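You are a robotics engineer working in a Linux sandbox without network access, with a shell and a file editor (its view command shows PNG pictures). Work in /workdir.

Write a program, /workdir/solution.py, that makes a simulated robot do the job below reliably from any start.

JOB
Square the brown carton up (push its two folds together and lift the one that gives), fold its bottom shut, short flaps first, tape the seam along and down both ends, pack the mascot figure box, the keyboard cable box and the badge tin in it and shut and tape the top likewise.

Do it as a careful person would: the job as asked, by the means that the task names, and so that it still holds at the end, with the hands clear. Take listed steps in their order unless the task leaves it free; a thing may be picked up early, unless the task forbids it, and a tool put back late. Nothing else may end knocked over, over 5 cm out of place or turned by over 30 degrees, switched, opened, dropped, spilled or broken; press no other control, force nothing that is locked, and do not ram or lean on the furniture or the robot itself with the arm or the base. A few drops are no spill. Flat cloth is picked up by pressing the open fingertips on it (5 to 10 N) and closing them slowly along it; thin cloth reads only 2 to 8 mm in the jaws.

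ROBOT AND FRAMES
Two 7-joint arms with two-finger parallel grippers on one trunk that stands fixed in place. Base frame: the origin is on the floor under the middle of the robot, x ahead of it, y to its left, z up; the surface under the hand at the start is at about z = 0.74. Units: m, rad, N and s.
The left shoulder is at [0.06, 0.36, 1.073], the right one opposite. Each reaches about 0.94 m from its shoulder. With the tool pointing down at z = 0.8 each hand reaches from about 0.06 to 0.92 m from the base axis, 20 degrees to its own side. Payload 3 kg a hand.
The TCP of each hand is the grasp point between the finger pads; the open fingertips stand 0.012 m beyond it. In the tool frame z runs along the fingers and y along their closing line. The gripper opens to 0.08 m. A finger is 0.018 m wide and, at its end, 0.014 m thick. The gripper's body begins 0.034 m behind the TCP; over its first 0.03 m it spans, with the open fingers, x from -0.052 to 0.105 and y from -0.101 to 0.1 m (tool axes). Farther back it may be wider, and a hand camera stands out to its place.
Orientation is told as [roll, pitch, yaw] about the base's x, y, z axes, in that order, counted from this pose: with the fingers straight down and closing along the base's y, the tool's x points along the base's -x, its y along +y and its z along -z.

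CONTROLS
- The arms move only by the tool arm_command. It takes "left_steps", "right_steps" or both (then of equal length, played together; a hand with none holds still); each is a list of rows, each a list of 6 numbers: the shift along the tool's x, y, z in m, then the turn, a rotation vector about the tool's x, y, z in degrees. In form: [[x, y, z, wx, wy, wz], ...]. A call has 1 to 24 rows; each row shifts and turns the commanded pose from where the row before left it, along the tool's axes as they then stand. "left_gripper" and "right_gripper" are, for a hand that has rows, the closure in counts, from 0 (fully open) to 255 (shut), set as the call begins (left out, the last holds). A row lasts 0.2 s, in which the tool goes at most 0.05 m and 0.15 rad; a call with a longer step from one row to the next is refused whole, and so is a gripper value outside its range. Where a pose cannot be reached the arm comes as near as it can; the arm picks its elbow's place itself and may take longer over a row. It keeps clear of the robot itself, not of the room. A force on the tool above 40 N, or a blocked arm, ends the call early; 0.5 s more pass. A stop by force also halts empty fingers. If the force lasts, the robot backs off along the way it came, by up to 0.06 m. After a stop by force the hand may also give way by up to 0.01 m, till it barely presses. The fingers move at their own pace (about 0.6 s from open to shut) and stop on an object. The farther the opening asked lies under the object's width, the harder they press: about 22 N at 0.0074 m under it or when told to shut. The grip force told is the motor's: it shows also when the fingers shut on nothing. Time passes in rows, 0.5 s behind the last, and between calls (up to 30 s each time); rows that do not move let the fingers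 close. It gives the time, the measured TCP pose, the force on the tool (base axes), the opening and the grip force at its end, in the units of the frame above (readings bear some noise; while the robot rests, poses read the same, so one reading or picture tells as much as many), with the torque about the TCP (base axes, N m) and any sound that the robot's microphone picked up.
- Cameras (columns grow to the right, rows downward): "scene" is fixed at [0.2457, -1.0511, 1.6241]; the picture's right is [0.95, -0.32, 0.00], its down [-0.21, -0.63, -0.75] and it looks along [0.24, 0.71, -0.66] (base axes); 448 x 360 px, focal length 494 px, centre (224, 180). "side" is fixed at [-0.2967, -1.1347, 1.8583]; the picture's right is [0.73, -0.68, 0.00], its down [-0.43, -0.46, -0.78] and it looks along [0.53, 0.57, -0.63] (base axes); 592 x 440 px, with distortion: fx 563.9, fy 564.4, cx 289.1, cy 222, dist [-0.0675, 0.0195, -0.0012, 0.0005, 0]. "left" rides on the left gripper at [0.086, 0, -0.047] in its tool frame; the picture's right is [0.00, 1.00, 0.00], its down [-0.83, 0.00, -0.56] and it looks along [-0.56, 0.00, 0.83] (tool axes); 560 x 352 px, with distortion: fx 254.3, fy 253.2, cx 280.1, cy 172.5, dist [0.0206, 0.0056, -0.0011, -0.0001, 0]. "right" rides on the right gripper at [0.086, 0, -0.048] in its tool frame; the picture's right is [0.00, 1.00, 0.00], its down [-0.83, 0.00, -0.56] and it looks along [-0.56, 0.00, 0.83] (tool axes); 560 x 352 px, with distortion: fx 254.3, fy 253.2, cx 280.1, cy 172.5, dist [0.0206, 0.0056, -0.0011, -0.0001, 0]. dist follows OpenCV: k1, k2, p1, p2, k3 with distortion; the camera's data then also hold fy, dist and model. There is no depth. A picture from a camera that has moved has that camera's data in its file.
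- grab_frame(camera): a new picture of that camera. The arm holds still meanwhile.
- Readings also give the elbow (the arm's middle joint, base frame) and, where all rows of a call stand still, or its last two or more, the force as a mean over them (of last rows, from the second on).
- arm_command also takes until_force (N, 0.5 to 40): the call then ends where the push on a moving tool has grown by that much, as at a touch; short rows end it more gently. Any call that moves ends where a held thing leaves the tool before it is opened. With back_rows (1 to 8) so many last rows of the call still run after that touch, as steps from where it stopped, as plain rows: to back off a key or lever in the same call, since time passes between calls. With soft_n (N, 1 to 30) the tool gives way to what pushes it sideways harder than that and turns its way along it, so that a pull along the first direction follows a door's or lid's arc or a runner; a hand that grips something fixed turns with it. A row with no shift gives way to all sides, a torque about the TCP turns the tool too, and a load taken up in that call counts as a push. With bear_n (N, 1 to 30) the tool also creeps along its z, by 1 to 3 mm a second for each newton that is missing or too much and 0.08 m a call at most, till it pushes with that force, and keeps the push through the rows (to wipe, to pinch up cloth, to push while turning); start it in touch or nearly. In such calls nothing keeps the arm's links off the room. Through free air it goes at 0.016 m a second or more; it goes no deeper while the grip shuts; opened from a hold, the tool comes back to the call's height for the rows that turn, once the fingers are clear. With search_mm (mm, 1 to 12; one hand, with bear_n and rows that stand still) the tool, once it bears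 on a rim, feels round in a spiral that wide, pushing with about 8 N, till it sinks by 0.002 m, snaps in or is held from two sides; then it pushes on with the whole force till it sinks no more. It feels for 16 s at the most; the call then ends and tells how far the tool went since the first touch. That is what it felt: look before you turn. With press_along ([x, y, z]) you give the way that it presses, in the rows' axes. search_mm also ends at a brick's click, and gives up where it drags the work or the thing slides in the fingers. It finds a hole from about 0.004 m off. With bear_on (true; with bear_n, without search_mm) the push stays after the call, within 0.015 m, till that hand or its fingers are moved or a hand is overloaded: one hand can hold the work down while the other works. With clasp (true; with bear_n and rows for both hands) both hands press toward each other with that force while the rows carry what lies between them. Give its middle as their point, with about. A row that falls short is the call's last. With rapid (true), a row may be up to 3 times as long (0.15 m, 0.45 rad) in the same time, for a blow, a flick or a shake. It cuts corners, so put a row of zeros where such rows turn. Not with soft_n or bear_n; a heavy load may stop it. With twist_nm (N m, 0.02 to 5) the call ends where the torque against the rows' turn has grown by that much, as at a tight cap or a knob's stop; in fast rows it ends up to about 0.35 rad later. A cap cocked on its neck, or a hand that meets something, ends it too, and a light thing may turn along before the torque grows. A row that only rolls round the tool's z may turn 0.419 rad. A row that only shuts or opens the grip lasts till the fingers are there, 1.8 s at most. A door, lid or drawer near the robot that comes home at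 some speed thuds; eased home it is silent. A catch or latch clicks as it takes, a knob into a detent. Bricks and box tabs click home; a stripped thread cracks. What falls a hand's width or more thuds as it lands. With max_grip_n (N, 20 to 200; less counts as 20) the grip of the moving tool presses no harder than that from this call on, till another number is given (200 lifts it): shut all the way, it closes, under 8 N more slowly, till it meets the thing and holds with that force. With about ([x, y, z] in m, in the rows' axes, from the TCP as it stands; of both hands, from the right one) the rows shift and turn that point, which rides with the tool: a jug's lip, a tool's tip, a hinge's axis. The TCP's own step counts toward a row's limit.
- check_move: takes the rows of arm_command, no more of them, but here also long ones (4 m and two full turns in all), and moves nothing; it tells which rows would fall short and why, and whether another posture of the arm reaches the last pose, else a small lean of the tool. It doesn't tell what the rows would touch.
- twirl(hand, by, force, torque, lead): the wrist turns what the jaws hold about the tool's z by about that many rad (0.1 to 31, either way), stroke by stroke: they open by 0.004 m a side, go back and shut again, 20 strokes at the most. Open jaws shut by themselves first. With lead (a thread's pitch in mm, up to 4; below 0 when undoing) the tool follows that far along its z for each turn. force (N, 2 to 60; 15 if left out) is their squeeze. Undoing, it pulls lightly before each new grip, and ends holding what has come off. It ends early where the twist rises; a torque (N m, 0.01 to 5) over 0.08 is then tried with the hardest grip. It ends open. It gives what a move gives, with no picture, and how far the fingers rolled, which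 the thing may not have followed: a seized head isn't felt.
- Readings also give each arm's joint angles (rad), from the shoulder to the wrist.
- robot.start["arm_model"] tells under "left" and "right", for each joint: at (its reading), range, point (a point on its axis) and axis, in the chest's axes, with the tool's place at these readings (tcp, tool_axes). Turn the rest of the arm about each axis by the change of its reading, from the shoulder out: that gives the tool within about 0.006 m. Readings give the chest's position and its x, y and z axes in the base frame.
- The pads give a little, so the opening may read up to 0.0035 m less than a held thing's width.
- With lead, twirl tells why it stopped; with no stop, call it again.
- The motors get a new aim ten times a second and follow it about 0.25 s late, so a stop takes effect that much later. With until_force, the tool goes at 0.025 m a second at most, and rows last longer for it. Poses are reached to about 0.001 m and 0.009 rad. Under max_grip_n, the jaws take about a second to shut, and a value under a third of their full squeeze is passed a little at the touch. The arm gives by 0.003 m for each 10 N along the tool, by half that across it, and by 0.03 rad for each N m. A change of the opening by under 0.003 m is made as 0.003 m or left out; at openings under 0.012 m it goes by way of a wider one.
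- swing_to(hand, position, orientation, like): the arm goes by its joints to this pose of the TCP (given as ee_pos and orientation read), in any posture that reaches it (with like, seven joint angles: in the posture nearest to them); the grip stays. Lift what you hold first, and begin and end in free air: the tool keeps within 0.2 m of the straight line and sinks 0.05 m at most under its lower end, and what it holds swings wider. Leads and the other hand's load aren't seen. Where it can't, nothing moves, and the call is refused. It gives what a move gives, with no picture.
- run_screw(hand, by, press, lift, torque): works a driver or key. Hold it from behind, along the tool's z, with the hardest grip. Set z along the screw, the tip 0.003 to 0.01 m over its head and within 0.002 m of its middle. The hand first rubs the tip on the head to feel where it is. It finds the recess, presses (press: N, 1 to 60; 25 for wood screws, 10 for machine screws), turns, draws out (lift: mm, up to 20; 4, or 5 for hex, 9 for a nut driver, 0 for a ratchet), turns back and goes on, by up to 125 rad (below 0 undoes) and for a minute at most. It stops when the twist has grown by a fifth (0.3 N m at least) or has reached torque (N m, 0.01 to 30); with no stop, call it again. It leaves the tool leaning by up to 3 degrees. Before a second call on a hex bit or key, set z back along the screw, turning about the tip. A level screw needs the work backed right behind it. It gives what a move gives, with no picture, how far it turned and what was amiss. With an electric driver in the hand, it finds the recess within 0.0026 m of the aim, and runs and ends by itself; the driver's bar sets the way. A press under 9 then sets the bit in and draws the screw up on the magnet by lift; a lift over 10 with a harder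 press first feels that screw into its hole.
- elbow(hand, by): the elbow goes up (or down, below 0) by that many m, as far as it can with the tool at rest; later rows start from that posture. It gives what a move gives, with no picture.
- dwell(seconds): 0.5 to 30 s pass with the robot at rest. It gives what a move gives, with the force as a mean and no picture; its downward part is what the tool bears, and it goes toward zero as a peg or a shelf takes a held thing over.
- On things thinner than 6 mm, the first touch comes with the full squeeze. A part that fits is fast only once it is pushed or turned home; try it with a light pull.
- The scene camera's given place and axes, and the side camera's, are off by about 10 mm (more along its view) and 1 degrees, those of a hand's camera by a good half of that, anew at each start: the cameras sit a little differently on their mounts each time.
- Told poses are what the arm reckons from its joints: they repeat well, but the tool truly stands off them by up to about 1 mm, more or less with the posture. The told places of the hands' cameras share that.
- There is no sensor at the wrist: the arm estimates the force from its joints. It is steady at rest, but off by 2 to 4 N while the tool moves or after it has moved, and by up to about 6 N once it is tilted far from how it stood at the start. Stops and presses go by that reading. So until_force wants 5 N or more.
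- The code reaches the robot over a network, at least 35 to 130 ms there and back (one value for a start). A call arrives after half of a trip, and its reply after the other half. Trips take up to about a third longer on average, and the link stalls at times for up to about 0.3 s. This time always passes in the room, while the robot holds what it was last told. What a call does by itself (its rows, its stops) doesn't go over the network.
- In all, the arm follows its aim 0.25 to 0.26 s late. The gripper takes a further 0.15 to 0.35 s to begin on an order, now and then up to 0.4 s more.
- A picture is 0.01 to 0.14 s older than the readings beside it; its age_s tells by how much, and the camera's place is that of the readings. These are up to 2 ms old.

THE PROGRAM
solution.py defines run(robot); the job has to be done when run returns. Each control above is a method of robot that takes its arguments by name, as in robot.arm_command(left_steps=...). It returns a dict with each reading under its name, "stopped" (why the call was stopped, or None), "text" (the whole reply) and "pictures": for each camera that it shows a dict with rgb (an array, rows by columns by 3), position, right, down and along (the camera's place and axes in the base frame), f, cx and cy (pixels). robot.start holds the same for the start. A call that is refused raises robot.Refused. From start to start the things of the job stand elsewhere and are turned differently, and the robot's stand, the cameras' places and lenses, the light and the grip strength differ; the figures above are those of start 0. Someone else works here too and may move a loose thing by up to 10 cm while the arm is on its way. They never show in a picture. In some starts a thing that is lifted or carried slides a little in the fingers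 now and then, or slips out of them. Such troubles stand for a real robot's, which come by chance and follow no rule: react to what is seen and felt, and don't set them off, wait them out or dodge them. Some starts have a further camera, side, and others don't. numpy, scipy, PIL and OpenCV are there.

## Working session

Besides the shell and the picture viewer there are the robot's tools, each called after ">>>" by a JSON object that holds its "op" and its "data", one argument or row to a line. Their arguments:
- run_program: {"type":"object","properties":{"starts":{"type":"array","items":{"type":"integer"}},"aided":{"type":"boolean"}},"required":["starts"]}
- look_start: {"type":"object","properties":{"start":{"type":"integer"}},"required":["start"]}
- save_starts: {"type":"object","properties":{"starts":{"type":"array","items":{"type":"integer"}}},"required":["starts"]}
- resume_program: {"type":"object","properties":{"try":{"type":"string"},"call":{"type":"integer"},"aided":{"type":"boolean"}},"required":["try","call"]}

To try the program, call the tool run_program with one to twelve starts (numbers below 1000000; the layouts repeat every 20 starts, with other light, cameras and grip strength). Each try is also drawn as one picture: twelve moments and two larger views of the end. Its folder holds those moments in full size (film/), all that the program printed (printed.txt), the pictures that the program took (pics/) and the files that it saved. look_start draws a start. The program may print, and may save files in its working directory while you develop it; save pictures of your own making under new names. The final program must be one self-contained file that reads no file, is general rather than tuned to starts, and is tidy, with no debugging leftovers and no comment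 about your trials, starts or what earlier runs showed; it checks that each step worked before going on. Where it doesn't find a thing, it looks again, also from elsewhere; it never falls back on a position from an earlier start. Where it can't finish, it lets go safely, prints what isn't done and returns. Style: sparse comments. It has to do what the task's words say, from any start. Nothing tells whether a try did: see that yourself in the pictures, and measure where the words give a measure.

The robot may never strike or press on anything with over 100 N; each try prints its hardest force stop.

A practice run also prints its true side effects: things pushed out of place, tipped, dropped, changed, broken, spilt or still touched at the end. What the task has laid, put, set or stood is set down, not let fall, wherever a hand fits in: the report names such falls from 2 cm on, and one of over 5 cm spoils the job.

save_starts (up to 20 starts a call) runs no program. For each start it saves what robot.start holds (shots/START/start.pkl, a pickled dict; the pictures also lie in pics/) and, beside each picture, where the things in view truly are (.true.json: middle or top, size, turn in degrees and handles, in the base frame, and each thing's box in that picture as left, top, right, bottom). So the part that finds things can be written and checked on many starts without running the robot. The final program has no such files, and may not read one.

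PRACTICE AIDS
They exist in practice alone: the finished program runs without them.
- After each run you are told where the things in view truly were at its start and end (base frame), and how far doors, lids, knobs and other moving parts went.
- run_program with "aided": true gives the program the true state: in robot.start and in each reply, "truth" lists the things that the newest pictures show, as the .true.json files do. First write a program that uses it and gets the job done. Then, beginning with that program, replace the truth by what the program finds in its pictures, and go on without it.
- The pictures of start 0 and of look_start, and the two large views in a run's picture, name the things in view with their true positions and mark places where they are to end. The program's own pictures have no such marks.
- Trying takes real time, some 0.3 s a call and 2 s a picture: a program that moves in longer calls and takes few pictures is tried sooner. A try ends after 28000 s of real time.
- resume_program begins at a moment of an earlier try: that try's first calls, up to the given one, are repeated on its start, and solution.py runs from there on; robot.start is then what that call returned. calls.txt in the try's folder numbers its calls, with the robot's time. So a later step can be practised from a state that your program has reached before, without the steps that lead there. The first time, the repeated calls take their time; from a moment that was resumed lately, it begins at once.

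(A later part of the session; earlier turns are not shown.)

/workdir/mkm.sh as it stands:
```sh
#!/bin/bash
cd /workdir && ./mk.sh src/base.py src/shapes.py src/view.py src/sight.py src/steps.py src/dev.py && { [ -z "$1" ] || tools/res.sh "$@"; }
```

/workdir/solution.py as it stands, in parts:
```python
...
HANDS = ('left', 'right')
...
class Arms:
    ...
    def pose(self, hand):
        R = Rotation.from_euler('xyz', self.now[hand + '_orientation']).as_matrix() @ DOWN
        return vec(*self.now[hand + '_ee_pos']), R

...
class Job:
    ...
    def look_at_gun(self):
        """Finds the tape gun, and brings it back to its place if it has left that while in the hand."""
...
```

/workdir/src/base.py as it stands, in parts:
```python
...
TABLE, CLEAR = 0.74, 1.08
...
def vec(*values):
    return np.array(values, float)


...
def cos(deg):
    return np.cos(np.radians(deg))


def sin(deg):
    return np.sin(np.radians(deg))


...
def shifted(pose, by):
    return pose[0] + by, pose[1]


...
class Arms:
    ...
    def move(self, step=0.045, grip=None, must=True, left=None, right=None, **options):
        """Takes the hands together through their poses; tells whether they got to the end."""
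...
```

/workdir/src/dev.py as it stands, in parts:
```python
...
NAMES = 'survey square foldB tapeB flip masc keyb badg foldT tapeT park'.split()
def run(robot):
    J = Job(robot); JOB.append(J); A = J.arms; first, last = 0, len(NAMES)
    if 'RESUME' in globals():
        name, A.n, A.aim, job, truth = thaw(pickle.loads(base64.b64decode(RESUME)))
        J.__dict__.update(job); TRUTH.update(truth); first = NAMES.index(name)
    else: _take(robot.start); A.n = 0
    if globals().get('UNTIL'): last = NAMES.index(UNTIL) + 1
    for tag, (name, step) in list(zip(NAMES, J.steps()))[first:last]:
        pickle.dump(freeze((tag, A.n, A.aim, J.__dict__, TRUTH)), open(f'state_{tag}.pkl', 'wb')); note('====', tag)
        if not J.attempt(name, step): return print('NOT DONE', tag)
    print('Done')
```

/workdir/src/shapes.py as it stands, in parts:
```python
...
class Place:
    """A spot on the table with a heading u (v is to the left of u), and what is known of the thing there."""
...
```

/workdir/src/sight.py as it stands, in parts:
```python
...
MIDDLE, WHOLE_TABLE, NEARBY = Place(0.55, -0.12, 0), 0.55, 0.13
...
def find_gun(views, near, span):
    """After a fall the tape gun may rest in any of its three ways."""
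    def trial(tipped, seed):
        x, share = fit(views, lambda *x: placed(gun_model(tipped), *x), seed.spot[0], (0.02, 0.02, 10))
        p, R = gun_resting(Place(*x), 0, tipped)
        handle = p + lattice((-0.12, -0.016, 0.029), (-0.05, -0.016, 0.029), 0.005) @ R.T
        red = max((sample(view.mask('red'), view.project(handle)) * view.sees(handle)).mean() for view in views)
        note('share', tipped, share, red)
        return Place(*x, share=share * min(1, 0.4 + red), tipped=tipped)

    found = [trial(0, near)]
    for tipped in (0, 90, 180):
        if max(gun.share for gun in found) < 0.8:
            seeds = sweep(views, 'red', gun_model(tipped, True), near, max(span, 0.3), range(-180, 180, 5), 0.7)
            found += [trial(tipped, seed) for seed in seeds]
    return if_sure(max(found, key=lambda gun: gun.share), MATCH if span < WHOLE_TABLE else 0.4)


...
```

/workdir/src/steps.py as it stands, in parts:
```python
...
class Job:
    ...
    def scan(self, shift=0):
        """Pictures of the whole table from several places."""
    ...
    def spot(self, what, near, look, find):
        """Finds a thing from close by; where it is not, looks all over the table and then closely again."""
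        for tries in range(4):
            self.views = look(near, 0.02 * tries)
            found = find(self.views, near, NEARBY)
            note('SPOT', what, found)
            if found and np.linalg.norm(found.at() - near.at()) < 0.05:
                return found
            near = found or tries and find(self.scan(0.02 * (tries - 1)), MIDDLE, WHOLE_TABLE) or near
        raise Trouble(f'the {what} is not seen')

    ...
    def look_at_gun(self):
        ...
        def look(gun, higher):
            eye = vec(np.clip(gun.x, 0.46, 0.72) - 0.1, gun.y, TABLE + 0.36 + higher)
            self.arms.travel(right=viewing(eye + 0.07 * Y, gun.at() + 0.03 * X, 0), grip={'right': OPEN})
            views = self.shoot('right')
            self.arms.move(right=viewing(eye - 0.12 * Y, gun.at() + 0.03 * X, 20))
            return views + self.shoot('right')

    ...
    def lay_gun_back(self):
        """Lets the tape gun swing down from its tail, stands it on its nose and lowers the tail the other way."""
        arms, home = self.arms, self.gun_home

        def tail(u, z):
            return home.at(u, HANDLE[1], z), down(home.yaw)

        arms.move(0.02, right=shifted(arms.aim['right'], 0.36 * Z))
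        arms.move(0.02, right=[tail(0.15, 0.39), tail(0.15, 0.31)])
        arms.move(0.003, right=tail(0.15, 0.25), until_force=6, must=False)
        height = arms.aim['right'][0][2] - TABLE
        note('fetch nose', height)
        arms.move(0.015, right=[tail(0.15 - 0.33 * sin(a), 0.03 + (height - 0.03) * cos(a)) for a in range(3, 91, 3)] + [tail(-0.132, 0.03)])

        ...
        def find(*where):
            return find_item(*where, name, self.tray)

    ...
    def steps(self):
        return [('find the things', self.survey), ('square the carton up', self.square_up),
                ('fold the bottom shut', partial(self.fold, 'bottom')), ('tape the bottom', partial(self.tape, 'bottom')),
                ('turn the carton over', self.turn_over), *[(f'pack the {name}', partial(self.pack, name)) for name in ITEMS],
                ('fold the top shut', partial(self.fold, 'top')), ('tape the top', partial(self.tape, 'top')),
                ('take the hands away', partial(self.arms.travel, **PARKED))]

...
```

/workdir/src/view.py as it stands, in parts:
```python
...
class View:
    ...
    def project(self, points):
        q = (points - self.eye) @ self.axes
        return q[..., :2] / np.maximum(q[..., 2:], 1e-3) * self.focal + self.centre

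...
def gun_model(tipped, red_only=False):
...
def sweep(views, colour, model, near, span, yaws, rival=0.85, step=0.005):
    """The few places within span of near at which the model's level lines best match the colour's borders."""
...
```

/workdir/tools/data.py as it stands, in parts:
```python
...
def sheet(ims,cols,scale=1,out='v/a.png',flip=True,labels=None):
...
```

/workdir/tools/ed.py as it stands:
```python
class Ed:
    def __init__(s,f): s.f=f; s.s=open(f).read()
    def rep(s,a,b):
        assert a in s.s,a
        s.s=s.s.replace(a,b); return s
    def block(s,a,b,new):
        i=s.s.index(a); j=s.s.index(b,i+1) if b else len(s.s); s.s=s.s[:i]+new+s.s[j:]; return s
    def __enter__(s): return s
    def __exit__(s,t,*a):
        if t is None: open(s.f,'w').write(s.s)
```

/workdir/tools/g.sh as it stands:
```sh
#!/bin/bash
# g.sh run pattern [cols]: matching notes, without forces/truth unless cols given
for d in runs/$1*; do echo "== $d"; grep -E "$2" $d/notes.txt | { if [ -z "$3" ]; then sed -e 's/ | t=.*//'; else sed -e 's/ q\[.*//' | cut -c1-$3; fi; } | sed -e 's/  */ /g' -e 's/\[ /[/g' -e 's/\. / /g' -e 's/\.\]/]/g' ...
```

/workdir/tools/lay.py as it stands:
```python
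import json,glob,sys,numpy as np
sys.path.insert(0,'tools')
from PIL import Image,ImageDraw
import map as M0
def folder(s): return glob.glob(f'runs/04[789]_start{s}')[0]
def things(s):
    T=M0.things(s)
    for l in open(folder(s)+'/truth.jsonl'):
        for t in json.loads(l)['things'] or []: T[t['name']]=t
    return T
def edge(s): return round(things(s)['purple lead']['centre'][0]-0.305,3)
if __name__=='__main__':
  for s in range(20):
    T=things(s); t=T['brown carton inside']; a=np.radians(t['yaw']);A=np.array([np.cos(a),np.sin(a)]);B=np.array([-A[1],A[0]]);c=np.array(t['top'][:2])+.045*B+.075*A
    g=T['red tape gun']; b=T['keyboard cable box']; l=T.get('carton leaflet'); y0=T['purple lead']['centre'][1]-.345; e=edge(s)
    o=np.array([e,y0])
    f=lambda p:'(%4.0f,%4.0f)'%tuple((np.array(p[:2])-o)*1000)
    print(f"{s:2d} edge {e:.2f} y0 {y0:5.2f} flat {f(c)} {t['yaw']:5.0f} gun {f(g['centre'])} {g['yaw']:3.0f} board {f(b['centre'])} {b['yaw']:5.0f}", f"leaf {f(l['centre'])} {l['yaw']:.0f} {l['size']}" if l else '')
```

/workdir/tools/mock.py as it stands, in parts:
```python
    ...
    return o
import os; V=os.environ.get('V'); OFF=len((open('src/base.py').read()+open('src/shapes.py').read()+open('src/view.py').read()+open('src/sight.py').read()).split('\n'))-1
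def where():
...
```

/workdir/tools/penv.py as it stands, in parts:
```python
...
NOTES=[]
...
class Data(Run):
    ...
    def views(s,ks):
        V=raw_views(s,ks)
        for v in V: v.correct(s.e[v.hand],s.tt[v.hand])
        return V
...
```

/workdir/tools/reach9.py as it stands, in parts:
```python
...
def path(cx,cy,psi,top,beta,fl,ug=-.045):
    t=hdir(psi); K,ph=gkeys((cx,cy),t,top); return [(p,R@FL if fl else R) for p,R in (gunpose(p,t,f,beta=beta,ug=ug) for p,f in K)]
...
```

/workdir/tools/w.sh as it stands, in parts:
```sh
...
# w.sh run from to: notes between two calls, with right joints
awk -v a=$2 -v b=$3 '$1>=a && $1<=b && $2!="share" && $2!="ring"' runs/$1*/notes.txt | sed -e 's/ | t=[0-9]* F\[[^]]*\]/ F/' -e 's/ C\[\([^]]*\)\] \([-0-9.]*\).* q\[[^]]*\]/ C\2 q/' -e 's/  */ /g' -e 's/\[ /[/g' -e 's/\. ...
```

```bash
cd /workdir && for s in 20 21 27 28 30 33 35 39; do echo "== $s"; grep -E "DROPPED|fetch|STOP|REFUSED|SPOT tape gun None|placed" runs/079_start$s/notes.txt | sed -e 's/ | t=.*//' -e 's/  */ /g' -e 's/hand out of reach, approached as far as the arm can//' -e 's/\[ /[/g' -e 's/ (the readings.*//' -e 's/; the comm.*//' -e 's/\.[0-9] / /g' -e 's/the force on the tool passed its limit at//' -e 's/placed \(....\)[a-z ]*/p\1/' -e 's/DROPPED.*/DROP/' | cut -c1-100 | paste -sd'|' | cut -c1-900; done
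```

```text
== 20
182 DROP|204 fetch 0 0.022|209 fetched [-34 -22 35.3]|263 DROP|291 fetch 0 0.022|296 fetched [-33 -22 36.3]|377 STOP stopped in row 2 (left hand):  40 N|378 DROP|406 fetch 0 0.022|411 fetched [-33 -22 35.6]|544 IDROP|574 pmasc[-38 -11. 99.5]|612 IDROP|642 pkeyb[-36 18. 94.2]|645 STOP None ['left row 2 (row 2: the arm is stretched; short by 0.028 m and 0 rad)']|669 IDROP|699 pbadg[-39 -2 88.5]
== 21
152 DROP|180 fetch 0 0.022|185 fetched [-32 -24 35.6]|255 DROP|275 fetch 0 0.022|280 fetched [-32 -24 31.8]|325 DROP|355 fetch 0 0.022|360 fetched [-33 -24 36.3]|536 IDROP|566 pmasc[-38 -13 99.3]|604 IDROP|630 pkeyb[-37 16 96.4]|655 IDROP|684 pbadg[-39 -3 87.6]
== 27
181 DROP|209 fetch 0 0.022|214 fetched [-30 -26 36. ]|281 STOP stopped in row 4 (right hand): the held thing left the tool|301 DROP|321 fetch 90 0.054|326 fetched [21 30 75. ]|365 STOP stopped in row 4 (right hand): the held thing left the tool|387 DROP|417 fetch 0 0.022|422 fetched [-30 -26 35.7]|596 IDROP|611 pmasc[-38 -12 98.5]|637 IDROP|659 STOP stopped in row 8 (left hand):  40 N|671 STOP stopped in row 9 (left hand):  40 N|685 pkeyb[-36 16 93.5]|711 IDROP|737 pbadg[-39. -5 88.2]
== 28
153 DROP|155 STOP stopped in row 15 (right hand): the held thing left the tool|176 fetch 90 0.054|181 fetched [29 22 75.1]|251 DROP|272 fetch 0 0.022|277 fetched [-37 -16 35.4]|333 DROP|341 SPOT tape gun None ? true [0.586, -0.648, 0.78] 22.000 22|353 SPOT tape gun None ? true [0.586, -0.648, 0.78] 22.000 22|382 fetch 0 0.022|383 STOP stopped in row 4 (right hand): the held thing left the tool|388 fetched [-37 -15 30.7]|409 fetch 0 0.022|414 fetched [-37 -16 30. ]|513 IDROP|528 pmasc[-37 -15. 99.4]|553 IDROP|577 STOP stopped in row 7 (left hand): the held thing left the tool|607 pkeyb[-38 15 92.7]|633 IDROP
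== 30
153 DROP|181 fetch 0 0.022|186 fetched [-34 -22 36.2]|268 DROP|270 STOP stopped in row 16 (right hand): the held thing left the tool|291 fetch 0 0.022|296 fetched [-33 -22 31.2]|414 IDROP|441 pmasc[-38 -13 99.2]|466 IDROP|492 pkeyb[-37 17 95. ]|516 IDROP|530 pbadg[-39. -2 88.1]
== 33
154 DROP|175 fetch 0 0.022|180 fetched [-34 -21 32.4]|234 DROP|262 fetch 0 0.022|267 fetched [-34 -21 36.3]|349 DROP|377 fetch 0 0.022|382 fetched [-34 -21 36.2]|501 IDROP|527 pmasc[-38 -13 99.8]|565 IDROP|581 pkeyb[-37 17. 94.2]|606 IDROP|632 pbadg[-39 -3 88. ]
== 35
181 DROP|203 fetch 0 0.022|208 fetched [-37 -17 35.4]|264 DROP|285 fetch 90 0.054|290 fetched [30 22 75. ]|355 STOP stopped in row 4 (right hand): the held thing left the tool|377 DROP|397 fetch 0 0.047|412 fetch 0 0.022|417 fetched [-37 -16 37.9]|591 IDROP|607 pmasc[-37 -12 99.3]|633 IDROP|650 STOP stopped in row 15 (left hand):  40 N|756 pkeyb[-38 16 95.4]|781 IDROP|810 pbadg[-39 -4. 87.8]
== 39
168 DROP|176 SPOT tape gun None ? true [0.447, -0.556, 0.788] 23.000 90|182 SPOT tape gun None ? true [0.447, -0.556, 0.788] 23.000 90|212 fetch 90 0.054|217 fetched [25 28 74.9]|298 DROP|319 fetch 90 0.054|324 fetched [25 28 75.3]|413 IDROP|440 pmasc[-39 -10 100.3]|464 IDROP|475 STOP stopped in row 4 (left hand): the held thing left the tool|491 pkeyb[-36 18 94.1]|516 IDROP|542 pbadg[-39 -1 87.8]
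```

```bash
cd /workdir && cat > /tmp/c.py <<'E'
exec(open('tools/penv.py').read())
ims=[]
for run,ks,near in (('079_start37',(148,150),Place(.564,-.508,0)),('079_start39',(174,176),Place(.533,-.466,13)),('079_start28',(339,341),Place(.518,-.495,0))):
    D=Data(run); V=D.views(ks); NOTES.clear(); t=D.truth[ks[1]].get('red tape gun'); print(run,t['centre'],t['yaw'],t['tilt'])
    print(find_gun(V,near,NEARBY)); print([(n[1],round(n[2],2),round(float(n[3]),2)) for n in NOTES])
    for tipped in (90,):
        print([(round(p.x,3),round(p.y,3),p.yaw) for p in sweep(V,'red',gun_model(tipped,True),near,.3,range(-180,180,5),.7)])
    for v in V:
        x,y=v.project(vec(*t['centre'])).astype(int); ims.append(np.pad(v.rgb,((150,150),(150,150),(0,0)))[y+30:y+270,x:x+300])
sheet(ims,3,1.4)
E
python3 /tmp/c.py; awk '$1>=150 && $1<=176' runs/079_start37/notes.txt | sed -e 's/ | t=.*//' | cut -c1-80 | tail -12 | paste - - -
```

```text
079_start37 [0.582, -0.69, 0.786] 80.0 90
None
[(0, np.float64(0.2), 0.0), (0, np.float64(0.4), 0.67), (0, np.float64(0.35), 0.63), (0, np.float64(0.35), 0.58), (90, np.float64(0.52), 1.0), (90, np.float64(0.47), 1.0), (90, np.float64(0.48), 1.0), (180, np.float64(0.43), 0.64), (180, np.float64(0.4), 0.93), (180, np.float64(0.42), 0.42)]
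[(np.float64(0.584), np.float64(-0.673), 55), (np.float64(0.604), np.float64(-0.678), 45), (np.float64(0.589), np.float64(-0.688), 65)]
079_start39 [0.447, -0.556, 0.788] 23.0 90
None
[(0, np.float64(0.29), 0.0), (0, np.float64(0.4), 0.47), (0, np.float64(0.43), 0.3), (0, np.float64(0.37), 0.53), (90, np.float64(0.26), 0.0), (90, np.float64(0.46), 0.4), (90, np.float64(0.46), 0.47), (180, np.float64(0.48), 0.53), (180, np.float64(0.36), 0.47), (180, np.float64(0.37), 0.6)]
[(np.float64(0.358), np.float64(-0.596), -15), (np.float64(0.263), np.float64(-0.611), 170), (np.float64(0.263), np.float64(-0.586), 160)]
079_start28 [0.586, -0.648, 0.78] 22.0 22
<__main__.Place object at 0x7fb417c6eba0>
[(0, np.float64(0.2), 0.0), (0, np.float64(0.6), 1.0), (0, np.float64(0.56), 0.0), (0, np.float64(0.57), 0.0), (90, np.float64(0.48), 1.0), (90, np.float64(0.45), 1.0), (90, np.float64(0.49), 1.0), (180, np.float64(0.42), 1.0), (180, np.float64(0.54), 1.0), (180, np.float64(0.51), 0.63)]
[(np.float64(0.588), np.float64(-0.65), 5), (np.float64(0.608), np.float64(-0.655), 0), (np.float64(0.578), np.float64(-0.64), 15)]
174 share 0 0.326 0.613	174 share 0 0.320 0.556	174 share 0 0.342 0.603
174 share 90 0.476 0.735	174 share 90 0.493 1.000	174 share 90 0.523 1.000
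174 share 180 0.405 0.608	174 share 180 0.447 0.580	174 share 180 0.499 0.568
175 REFUSED right	176 STOP None ['right hand out of reach, approached as far as the arm canrow 16 	176 TROUBLE right hand out of reach, approached as far as the arm can
```

View /workdir/v/a.png

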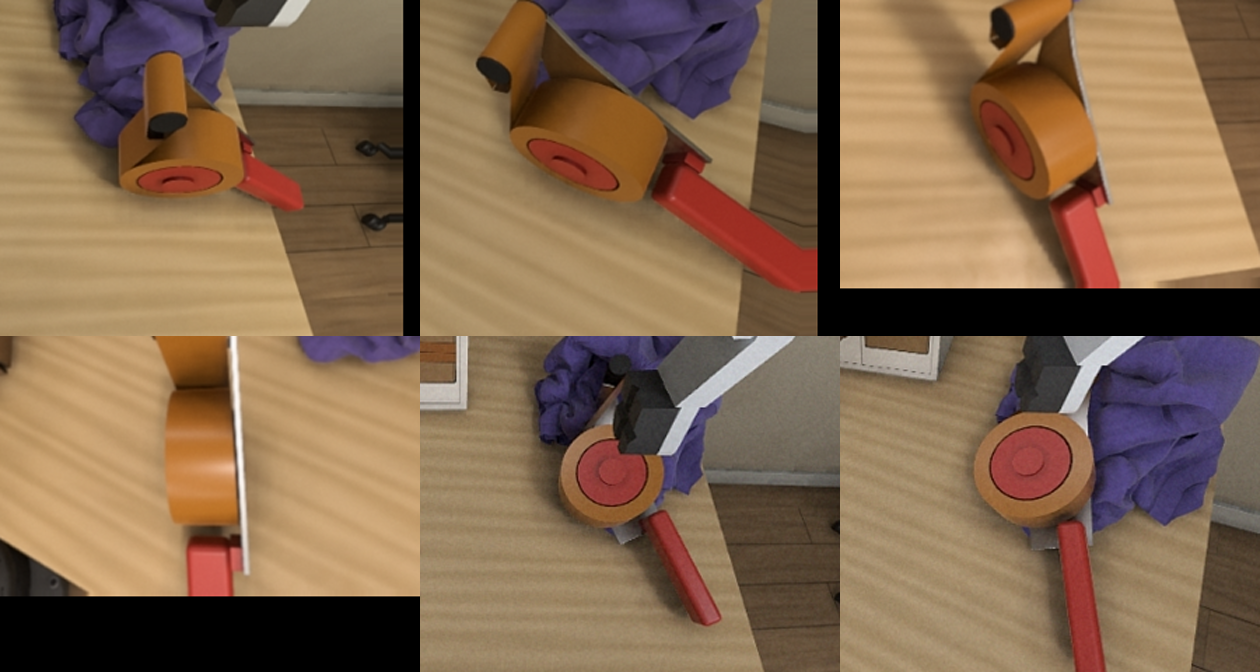

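```bash
cd /workdir && cat tools/res.sh; cat > /tmp/e.py <<'E'
import sys; sys.path.insert(0,'tools')
from ed import Ed
with Ed('src/steps.py') as e:
    e.rep("find(self.scan(0.02 * (tries - 1)), MIDDLE, WHOLE_TABLE) or near","find(self.scan(0.02 * (tries - 1)), near, WHOLE_TABLE) or near")
    e.rep("eye = vec(np.clip(gun.x, 0.46, 0.72) - 0.1, gun.y, TABLE + 0.36 + higher)","eye = vec(np.clip(gun.x, 0.46, 0.72) - 0.1, min(gun.y, -0.25), TABLE + 0.36 + higher)")
    e.rep('''        arms.move(0.02, right=shifted(arms.aim['right'], 0.36 * Z))
''','''        p, R = arms.aim['right']
        arms.move(0.015, right=[(p + 0.28 * (sin(a) * Z + (1 - cos(a)) * R[:, 0]), R) for a in range(3, 79, 3)]
                  + [(p + 0.35 * Z + 0.25 * R[:, 0], R)])
''')
with Ed('src/sight.py') as e:
    e.rep("MATCH if span < WHOLE_TABLE else 0.4)","0.45)")
E
python3 /tmp/e.py; tools/g.sh 07[469] "^(1[0-9]|2[0-3]) share (0|90|180) " | awk '/==/{printf "\n%s ",substr($2,6);next}{printf "%s:%s/%s ",$3,$4,$5}' | cut -c1-110
```

```text
#!/bin/bash
# res.sh RUN STAGE [UNTIL]: appends the saved state to solution.py, prints the call to resume from
python3 - "$@" <<'P'
import sys,glob,pickle,base64
f=sorted(glob.glob(f'runs/{sys.argv[1]}*/state_{sys.argv[2]}.pkl'))[-1]; b=open(f,'rb').read()
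open('solution.py','a').write(f"\nRESUME = {base64.b64encode(b)!r}\nUNTIL = {(sys.argv[3:] or [None])[0]!r}\n"); print(f.split('/')[1], 'call', pickle.loads(b)[1])
P

074_start20 
074_start21 
074_start23 
074_start24 
074_start25 
074_start26 
074_start28 
074_start29 
074_start31 
074_start35 
076_start32 
076_start33 
076_start34 
076_start37 
076_start38 
076_start39 
076_start43 
076_start46 
076_start50 
076_start51 
079_start20 0:0.172/0.000 0:0.885/1.000 0:0.751/1.000 0:0.736/1.000 
079_start21 0:0.165/0.000 0:0.923/1.000 0:0.751/1.000 
079_start27 0:0.290/0.000 0:0.918/1.000 0:0.825/1.000 0:0.774/0.969 
079_start28 0:0.235/0.000 0:0.911/1.000 0:0.762/1.000 
079_start30 0:0.212/0.000 0:0.928/1.000 0:0.770/1.000 0:0.771/1.000 
079_start31 0:0.133/0.000 0:0.922/1.000 0:0.773/1.000 0:0.764/1.000 
079_start33 0:0.160/0.000 0:0.875/1.000 0:0.748/0.935 0:0.739/1.000 
079_start35 0:0.132/0.000 0:0.897/1.000 0:0.770/0.974 
079_start37 0:0.245/0.000 0:0.902/1.000 0:0.743/1.000 0:0.742/1.000 
079_start39 0:0.139/0.000 0:0.876/1.000 0:0.698/1.000 0:0.706/1.000 
```

```bash
cd /workdir && python3 - <<'E'
import sys; sys.path.insert(0,'tools')
from ed import Ed
with Ed('src/dev.py') as e:
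    e.rep("first = NAMES.index(name)\n","first = NAMES.index(name)\n        if 'AT' in globals(): A.n, A.aim = AT, {h: A.pose(h) for h in HANDS}; exec(globals().get('AFTER', ''))\n")
E
./mkm.sh 079_start31 tapeB tapeB; cat >> solution.py <<'E'
AT = 300; AFTER = "J.gun_out = True; J.gun = Place(.618, -.476, 109); J.tape = lambda end: J.look_at_gun()"
E
grep -E "^ *(299|300|301) " runs/079_start31/calls.txt
```

```text
079_start31 call 127
299 481.8 s arm_command
300 481.9 s grab_frame
301 485.4 s arm_command
```

>>> {"op": "resume_program", "data": {
  "try": "079_start31",
  "call": 300,
  "aided": true
}}

```text
start 31: the program crashed; ended at 482 s after 0 calls; force stops 0; side effects: none; picture: runs/080_start31/film.png
truly, at the start (base frame, m): brown carton middle [0.544, -0.07, 0.742], turned -32.0 degrees; mascot figure box middle [0.696, 0.164, 0.767], turned -92.0 degrees; brown carton inside top [0.52, -0.107, 0.818], turned -32.0 degrees; keyboard cable box middle [0.602, 0.173, 0.762], turned -96.0 degrees; badge tin middle [0.507, 0.182, 0.761], turned -96.0 degrees; prize board middle [0.602, 0.173, 0.743], turned -96.0 degrees; purple lead middle [0.705, 0.395, 0.743]; brown carton left bottom flap middle [0.473, -0.125, 0.748], turned to 0.0 degrees (shut 90.0, open 0.0); brown carton front bottom flap middle [0.496, -0.145, 0.742], turned to 0.0 degrees (shut 90.0, open 0.0); brown carton left wall middle [0.519, -0.054, 0.748], turned to 2.0 degrees (shut 90.0, open 0.0); brown carton back bottom flap middle [0.623, -0.225, 0.751], turned to 0.0 degrees (shut 90.0, open 0.0); blue lead middle [0.784, 0.395, 0.743]; brown carton back wall middle [0.671, -0.15, 0.751], turned to 178.0 degrees (shut 90.0, open 0.0); brown carton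 left top flap middle [0.564, 0.018, 0.748], turned to 0.0 degrees (shut 90.0, open 0.0); purple plug middle [0.684, 0.534, 0.745], turned 0.0 degrees; brown carton right bottom flap middle [0.651, -0.238, 0.744], turned to -0.0 degrees (shut 90.0, open 0.0)
truly, at the end (base frame, m): brown carton middle [0.601, -0.048, 0.866], turned 123.0 degrees; mascot figure box middle [0.696, 0.164, 0.767], turned -92.0 degrees; brown carton inside top [0.536, -0.09, 0.911], turned 123.0 degrees; keyboard cable box middle [0.602, 0.173, 0.762], turned -96.0 degrees; badge tin middle [0.507, 0.182, 0.761], turned -96.0 degrees; brown carton right bottom flap middle [0.499, -0.033, 0.913], turned to 90.0 degrees (shut 90.0, open 0.0); brown carton front bottom flap middle [0.569, -0.069, 0.917], turned to 90.3 degrees (shut 90.0, open 0.0); brown carton back bottom flap middle [0.504, -0.111, 0.917], turned to 90.3 degrees (shut 90.0, open 0.0); brown carton right wall middle [0.478, -0.001, 0.866], turned to 89.9 degrees (shut 90.0, open 0.0); brown carton left bottom flap middle [0.574, -0.148, 0.913], turned to 90.0 degrees (shut 90.0, open 0.0); brown carton back wall middle [0.472, -0.132, 0.866], turned to 90.1 degrees (shut 90.0, open 0.0); brown carton right top flap middle [0.478, -0.001, 0.782], turned to -0.0 degrees (shut 90.0, open 0.0); brown carton left wall middle [0.595, -0.18, 0.866], turned to 89.9 degrees (shut 90.0, open 0.0); brown carton front top flap middle [0.6, -0.049, 0.778], turned to 0.6 degrees (shut 90.0, open 0.0); brown carton back top flap middle [0.472, -0.132, 0.778], turned to -0.6 degrees (shut 90.0, open 0.0); red tape gun middle [0.617, -0.474, 0.768], turned 152.0 degrees
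truly, parts that move: brown carton left bottom flap turns from 90 (shut) to 0 (open) degrees: 0 at the start, 0 to 122.3 on the way, 90 at the end; brown carton front bottom flap turns from 90 (shut) to 0 (open) degrees: 0 at the start, -2.2 to 90.3 on the way, 90.3 at the end; brown carton left wall turns from 90 (shut) to 0 (open) degrees: 2 at the start, 2 to 135 on the way, 89.9 at the end; brown carton back bottom flap turns from 90 (shut) to 0 (open) degrees: 0 at the start, -0.5 to 90.3 on the way, 90.3 at the end; brown carton back wall turns from 90 (shut) to 0 (open) degrees: 178 at the start, 45 to 178 on the way, 90.1 at the end; brown carton left top flap turns from 90 (shut) to 0 (open) degrees: 0 at the start, 0 to 0.4 on the way, 0.2 at the end; brown carton right bottom flap turns from 90 (shut) to 0 (open) degrees: -0 at the start, -0.1 to 119.3 on the way, 90 at the end; brown carton front top flap turns from 90 (shut) to 0 (open) degrees: 0 at the start, 0 to 1.6 on the way, 0.6 at the end
Traceback (most recent call last):
  File "solution.py", line 1795, in run
    pickle.dump(freeze((tag, A.n, A.aim, J.__dict__, TRUTH)), open(f'state_{tag}.pkl', 'wb')); note('====', tag)
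    ~~~~~~~~~~~^^^^^^^^^^^^^^^^^^^^^^^^^^^^^^^^^^^^^^^^^^^^^^^^^^^^^^^^^^^^^^^^^^^^^^^^^^^^^^
_pickle.PicklingError: Can't pickle <function <lambda> at 0x7fee04b29d00>: import of module '<run_path>' failed
```

```bash
cd /workdir && sed -i 's/J.tape = lambda end: J.look_at_gun()/Job.tape = lambda s, end: s.look_at_gun()/' solution.py && tail -1 solution.py
```

```text
AT = 300; AFTER = "J.gun_out = True; J.gun = Place(.618, -.476, 109); Job.tape = lambda s, end: s.look_at_gun()"
```

>>> {"op": "resume_program", "data": {
  "try": "079_start31",
  "call": 300,
  "aided": true
}}

```text
start 31: the program ran to its end; ended at 1001 s after 402 calls; force stops 0; side effects: none; picture: runs/081_start31/film.png
truly, at the start (base frame, m): brown carton middle [0.544, -0.07, 0.742], turned -32.0 degrees; mascot figure box middle [0.696, 0.164, 0.767], turned -92.0 degrees; brown carton inside top [0.52, -0.107, 0.818], turned -32.0 degrees; keyboard cable box middle [0.602, 0.173, 0.762], turned -96.0 degrees; badge tin middle [0.507, 0.182, 0.761], turned -96.0 degrees; prize board middle [0.602, 0.173, 0.743], turned -96.0 degrees; purple lead middle [0.705, 0.395, 0.743]; brown carton left bottom flap middle [0.473, -0.125, 0.748], turned to 0.0 degrees (shut 90.0, open 0.0); brown carton front bottom flap middle [0.496, -0.145, 0.742], turned to 0.0 degrees (shut 90.0, open 0.0); brown carton left wall middle [0.519, -0.054, 0.748], turned to 2.0 degrees (shut 90.0, open 0.0); brown carton back bottom flap middle [0.623, -0.225, 0.751], turned to 0.0 degrees (shut 90.0, open 0.0); blue lead middle [0.784, 0.395, 0.743]; brown carton back wall middle [0.671, -0.15, 0.751], turned to 178.0 degrees (shut 90.0, open 0.0); brown carton left top flap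 middle [0.564, 0.018, 0.748], turned to 0.0 degrees (shut 90.0, open 0.0); purple plug middle [0.684, 0.534, 0.745], turned 0.0 degrees; brown carton right bottom flap middle [0.651, -0.238, 0.744], turned to -0.0 degrees (shut 90.0, open 0.0)
truly, at the end (base frame, m): brown carton middle [0.601, -0.048, 0.866], turned 123.0 degrees; mascot figure box middle [0.696, 0.164, 0.767], turned -92.0 degrees; brown carton inside top [0.536, -0.09, 0.911], turned 123.0 degrees; keyboard cable box middle [0.602, 0.173, 0.762], turned -96.0 degrees; badge tin middle [0.507, 0.182, 0.761], turned -96.0 degrees; brown carton right bottom flap middle [0.499, -0.033, 0.913], turned to 90.0 degrees (shut 90.0, open 0.0)
truly, parts that move: brown carton left bottom flap turns from 90 (shut) to 0 (open) degrees: 0 at the start, 0 to 90 on the way, 90 at the end; brown carton front bottom flap turns from 90 (shut) to 0 (open) degrees: 0 at the start, 0 to 90.3 on the way, 90.3 at the end; brown carton left wall turns from 90 (shut) to 0 (open) degrees: 2 at the start, 2 to 89.9 on the way, 89.9 at the end; brown carton back bottom flap turns from 90 (shut) to 0 (open) degrees: 0 at the start, 0 to 90.3 on the way, 90.3 at the end; brown carton back wall turns from 90 (shut) to 0 (open) degrees: 178 at the start, 90.1 to 178 on the way, 90.1 at the end; brown carton left top flap turns from 90 (shut) to 0 (open) degrees: 0 at the start, 0 to 0.2 on the way, 0.2 at the end; brown carton right bottom flap turns from 90 (shut) to 0 (open) degrees: -0 at the start, -0 to 90 on the way, 90 at the end; brown carton right wall turns from 90 (shut) to 0 (open) degrees: 89.9 at the start, 89.9 to 89.9 on the way, 89.9 at the end
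Could not tape the bottom: the tape gun is not seen
Could not tape the bottom: the tape gun is not seen
Could not tape the bottom: the tape gun is not seen
Could not tape the bottom: the tape gun is not seen
Could not tape the bottom: the tape gun is not seen
NOT DONE tapeB
```

```bash
cd /workdir && grep -vE " share " runs/081_start31/notes.txt | sed -e 's/ | t=\([0-9]*\) F\[[^]]*\]\(\[[^]]*\]\).* q\[[^]]*\] / t\1 \2 /' -e 's/  */ /g' | cut -c1-170 | head -14; sed -n 300,325p runs/081_start31/calls.txt | paste - - - -; ls runs/081_start31/film
```

```text
300 ==== tapeB t482 [ 1. 2. -1.] [-0.2 0.2 -0.2 1.8 0. 1.4 -0.8]
306 SPOT tape gun (0.618,-0.476,109) err -2,1,0.7 180 0.760 true [0.617, -0.474, 0.768] 152.000 178 t487 [ 0. 0. -1.] [-0.2 0.2 -0.2 1.9 0. 1.3 -0.8]
313 fetch 180 0.022 t502 [2. 0. 2.] [-0.2 0.9 -0. 1.6 0. 0.7 0.2]
317 fetch nose 0.250 t518 [ 0. -0. -3.] [-0.1 0.4 0. 1.7 -0. 1. -0.2]
319 fetched [-128.1 -42.3 34. ] t529 [-6. -3. 12.] [-0.2 0.3 -0.1 2.7 0. 0.2 -0.5]
320 HEARD thud t531 [ 1. -1. -0.] [-0.2 0.3 -0.1 2.7 0. 0.2 -0.5]
327 SPOT tape gun None ? true [0.306, -0.466, 0.742] -169.000 169 t539 [0. 2. 0.] [-0.3 0. -0. 2.1 0. 1.3 -0.7]
333 SPOT tape gun None ? true [0.306, -0.466, 0.742] -169.000 169 t547 [-0. 0. -0.] [-0.2 -0. -0. 2.1 -0. 1.3 -0.7]
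356 SPOT tape gun None ? true [0.306, -0.466, 0.742] -169.000 169 t575 [ 1. -0. 2.] [-0.3 -0. 0. 2. -0. 1.4 -0.7]
379 SPOT tape gun None ? true [0.306, -0.466, 0.742] -169.000 169 t602 [ 2. 1. -1.] [ 0. -0. -0.3 2. -0. 1.4 -0.7]
396 TROUBLE the tape gun is not seen t620 [-2. 1. -0.] [-0.1 0.1 -0.2 1.6 0.1 1.5 -2.1]
403 SPOT tape gun None ? true [0.306, -0.466, 0.742] -169.000 169 t634 [-0. 2. 0.] [-0. 0. -0.2 2.1 0. 1.3 -0.7]
409 SPOT tape gun None ? true [0.306, -0.466, 0.742] -169.000 169 t642 [ 0. 2. -1.] [-0. -0. -0.2 2.1 -0. 1.3 -0.7]
432 SPOT tape gun None ? true [0.306, -0.466, 0.742] -169.000 169 t670 [1. 1. 1.] [-0.3 -0. 0. 2. -0. 1.4 -0.7]
300 481.9 s grab_frame	301 482.7 s arm_command	302 484.6 s swing_to	303 485.6 s arm_command
304 485.7 s grab_frame	305 487.3 s arm_command	306 487.4 s grab_frame	307 490.0 s arm_command
308 490.8 s arm_command	309 493.0 s swing_to	310 494.8 s arm_command	311 498.2 s arm_command
312 500.7 s arm_command	313 502.1 s arm_command	314 507.8 s arm_command	315 510.0 s arm_command
316 513.6 s arm_command	317 518.2 s arm_command	318 523.6 s arm_command	319 529.0 s arm_command
320 531.3 s arm_command	321 532.5 s arm_command	322 534.3 s arm_command	323 536.0 s swing_to
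324 537.5 s arm_command	325 537.6 s grab_frame		
00_482s.png
01_508s.png
02_573s.png
03_606s.png
04_639s.png
05_673s.png
06_747s.png
07_795s.png
08_839s.png
09_889s.png
10_988s.png
11_1001s.png
```

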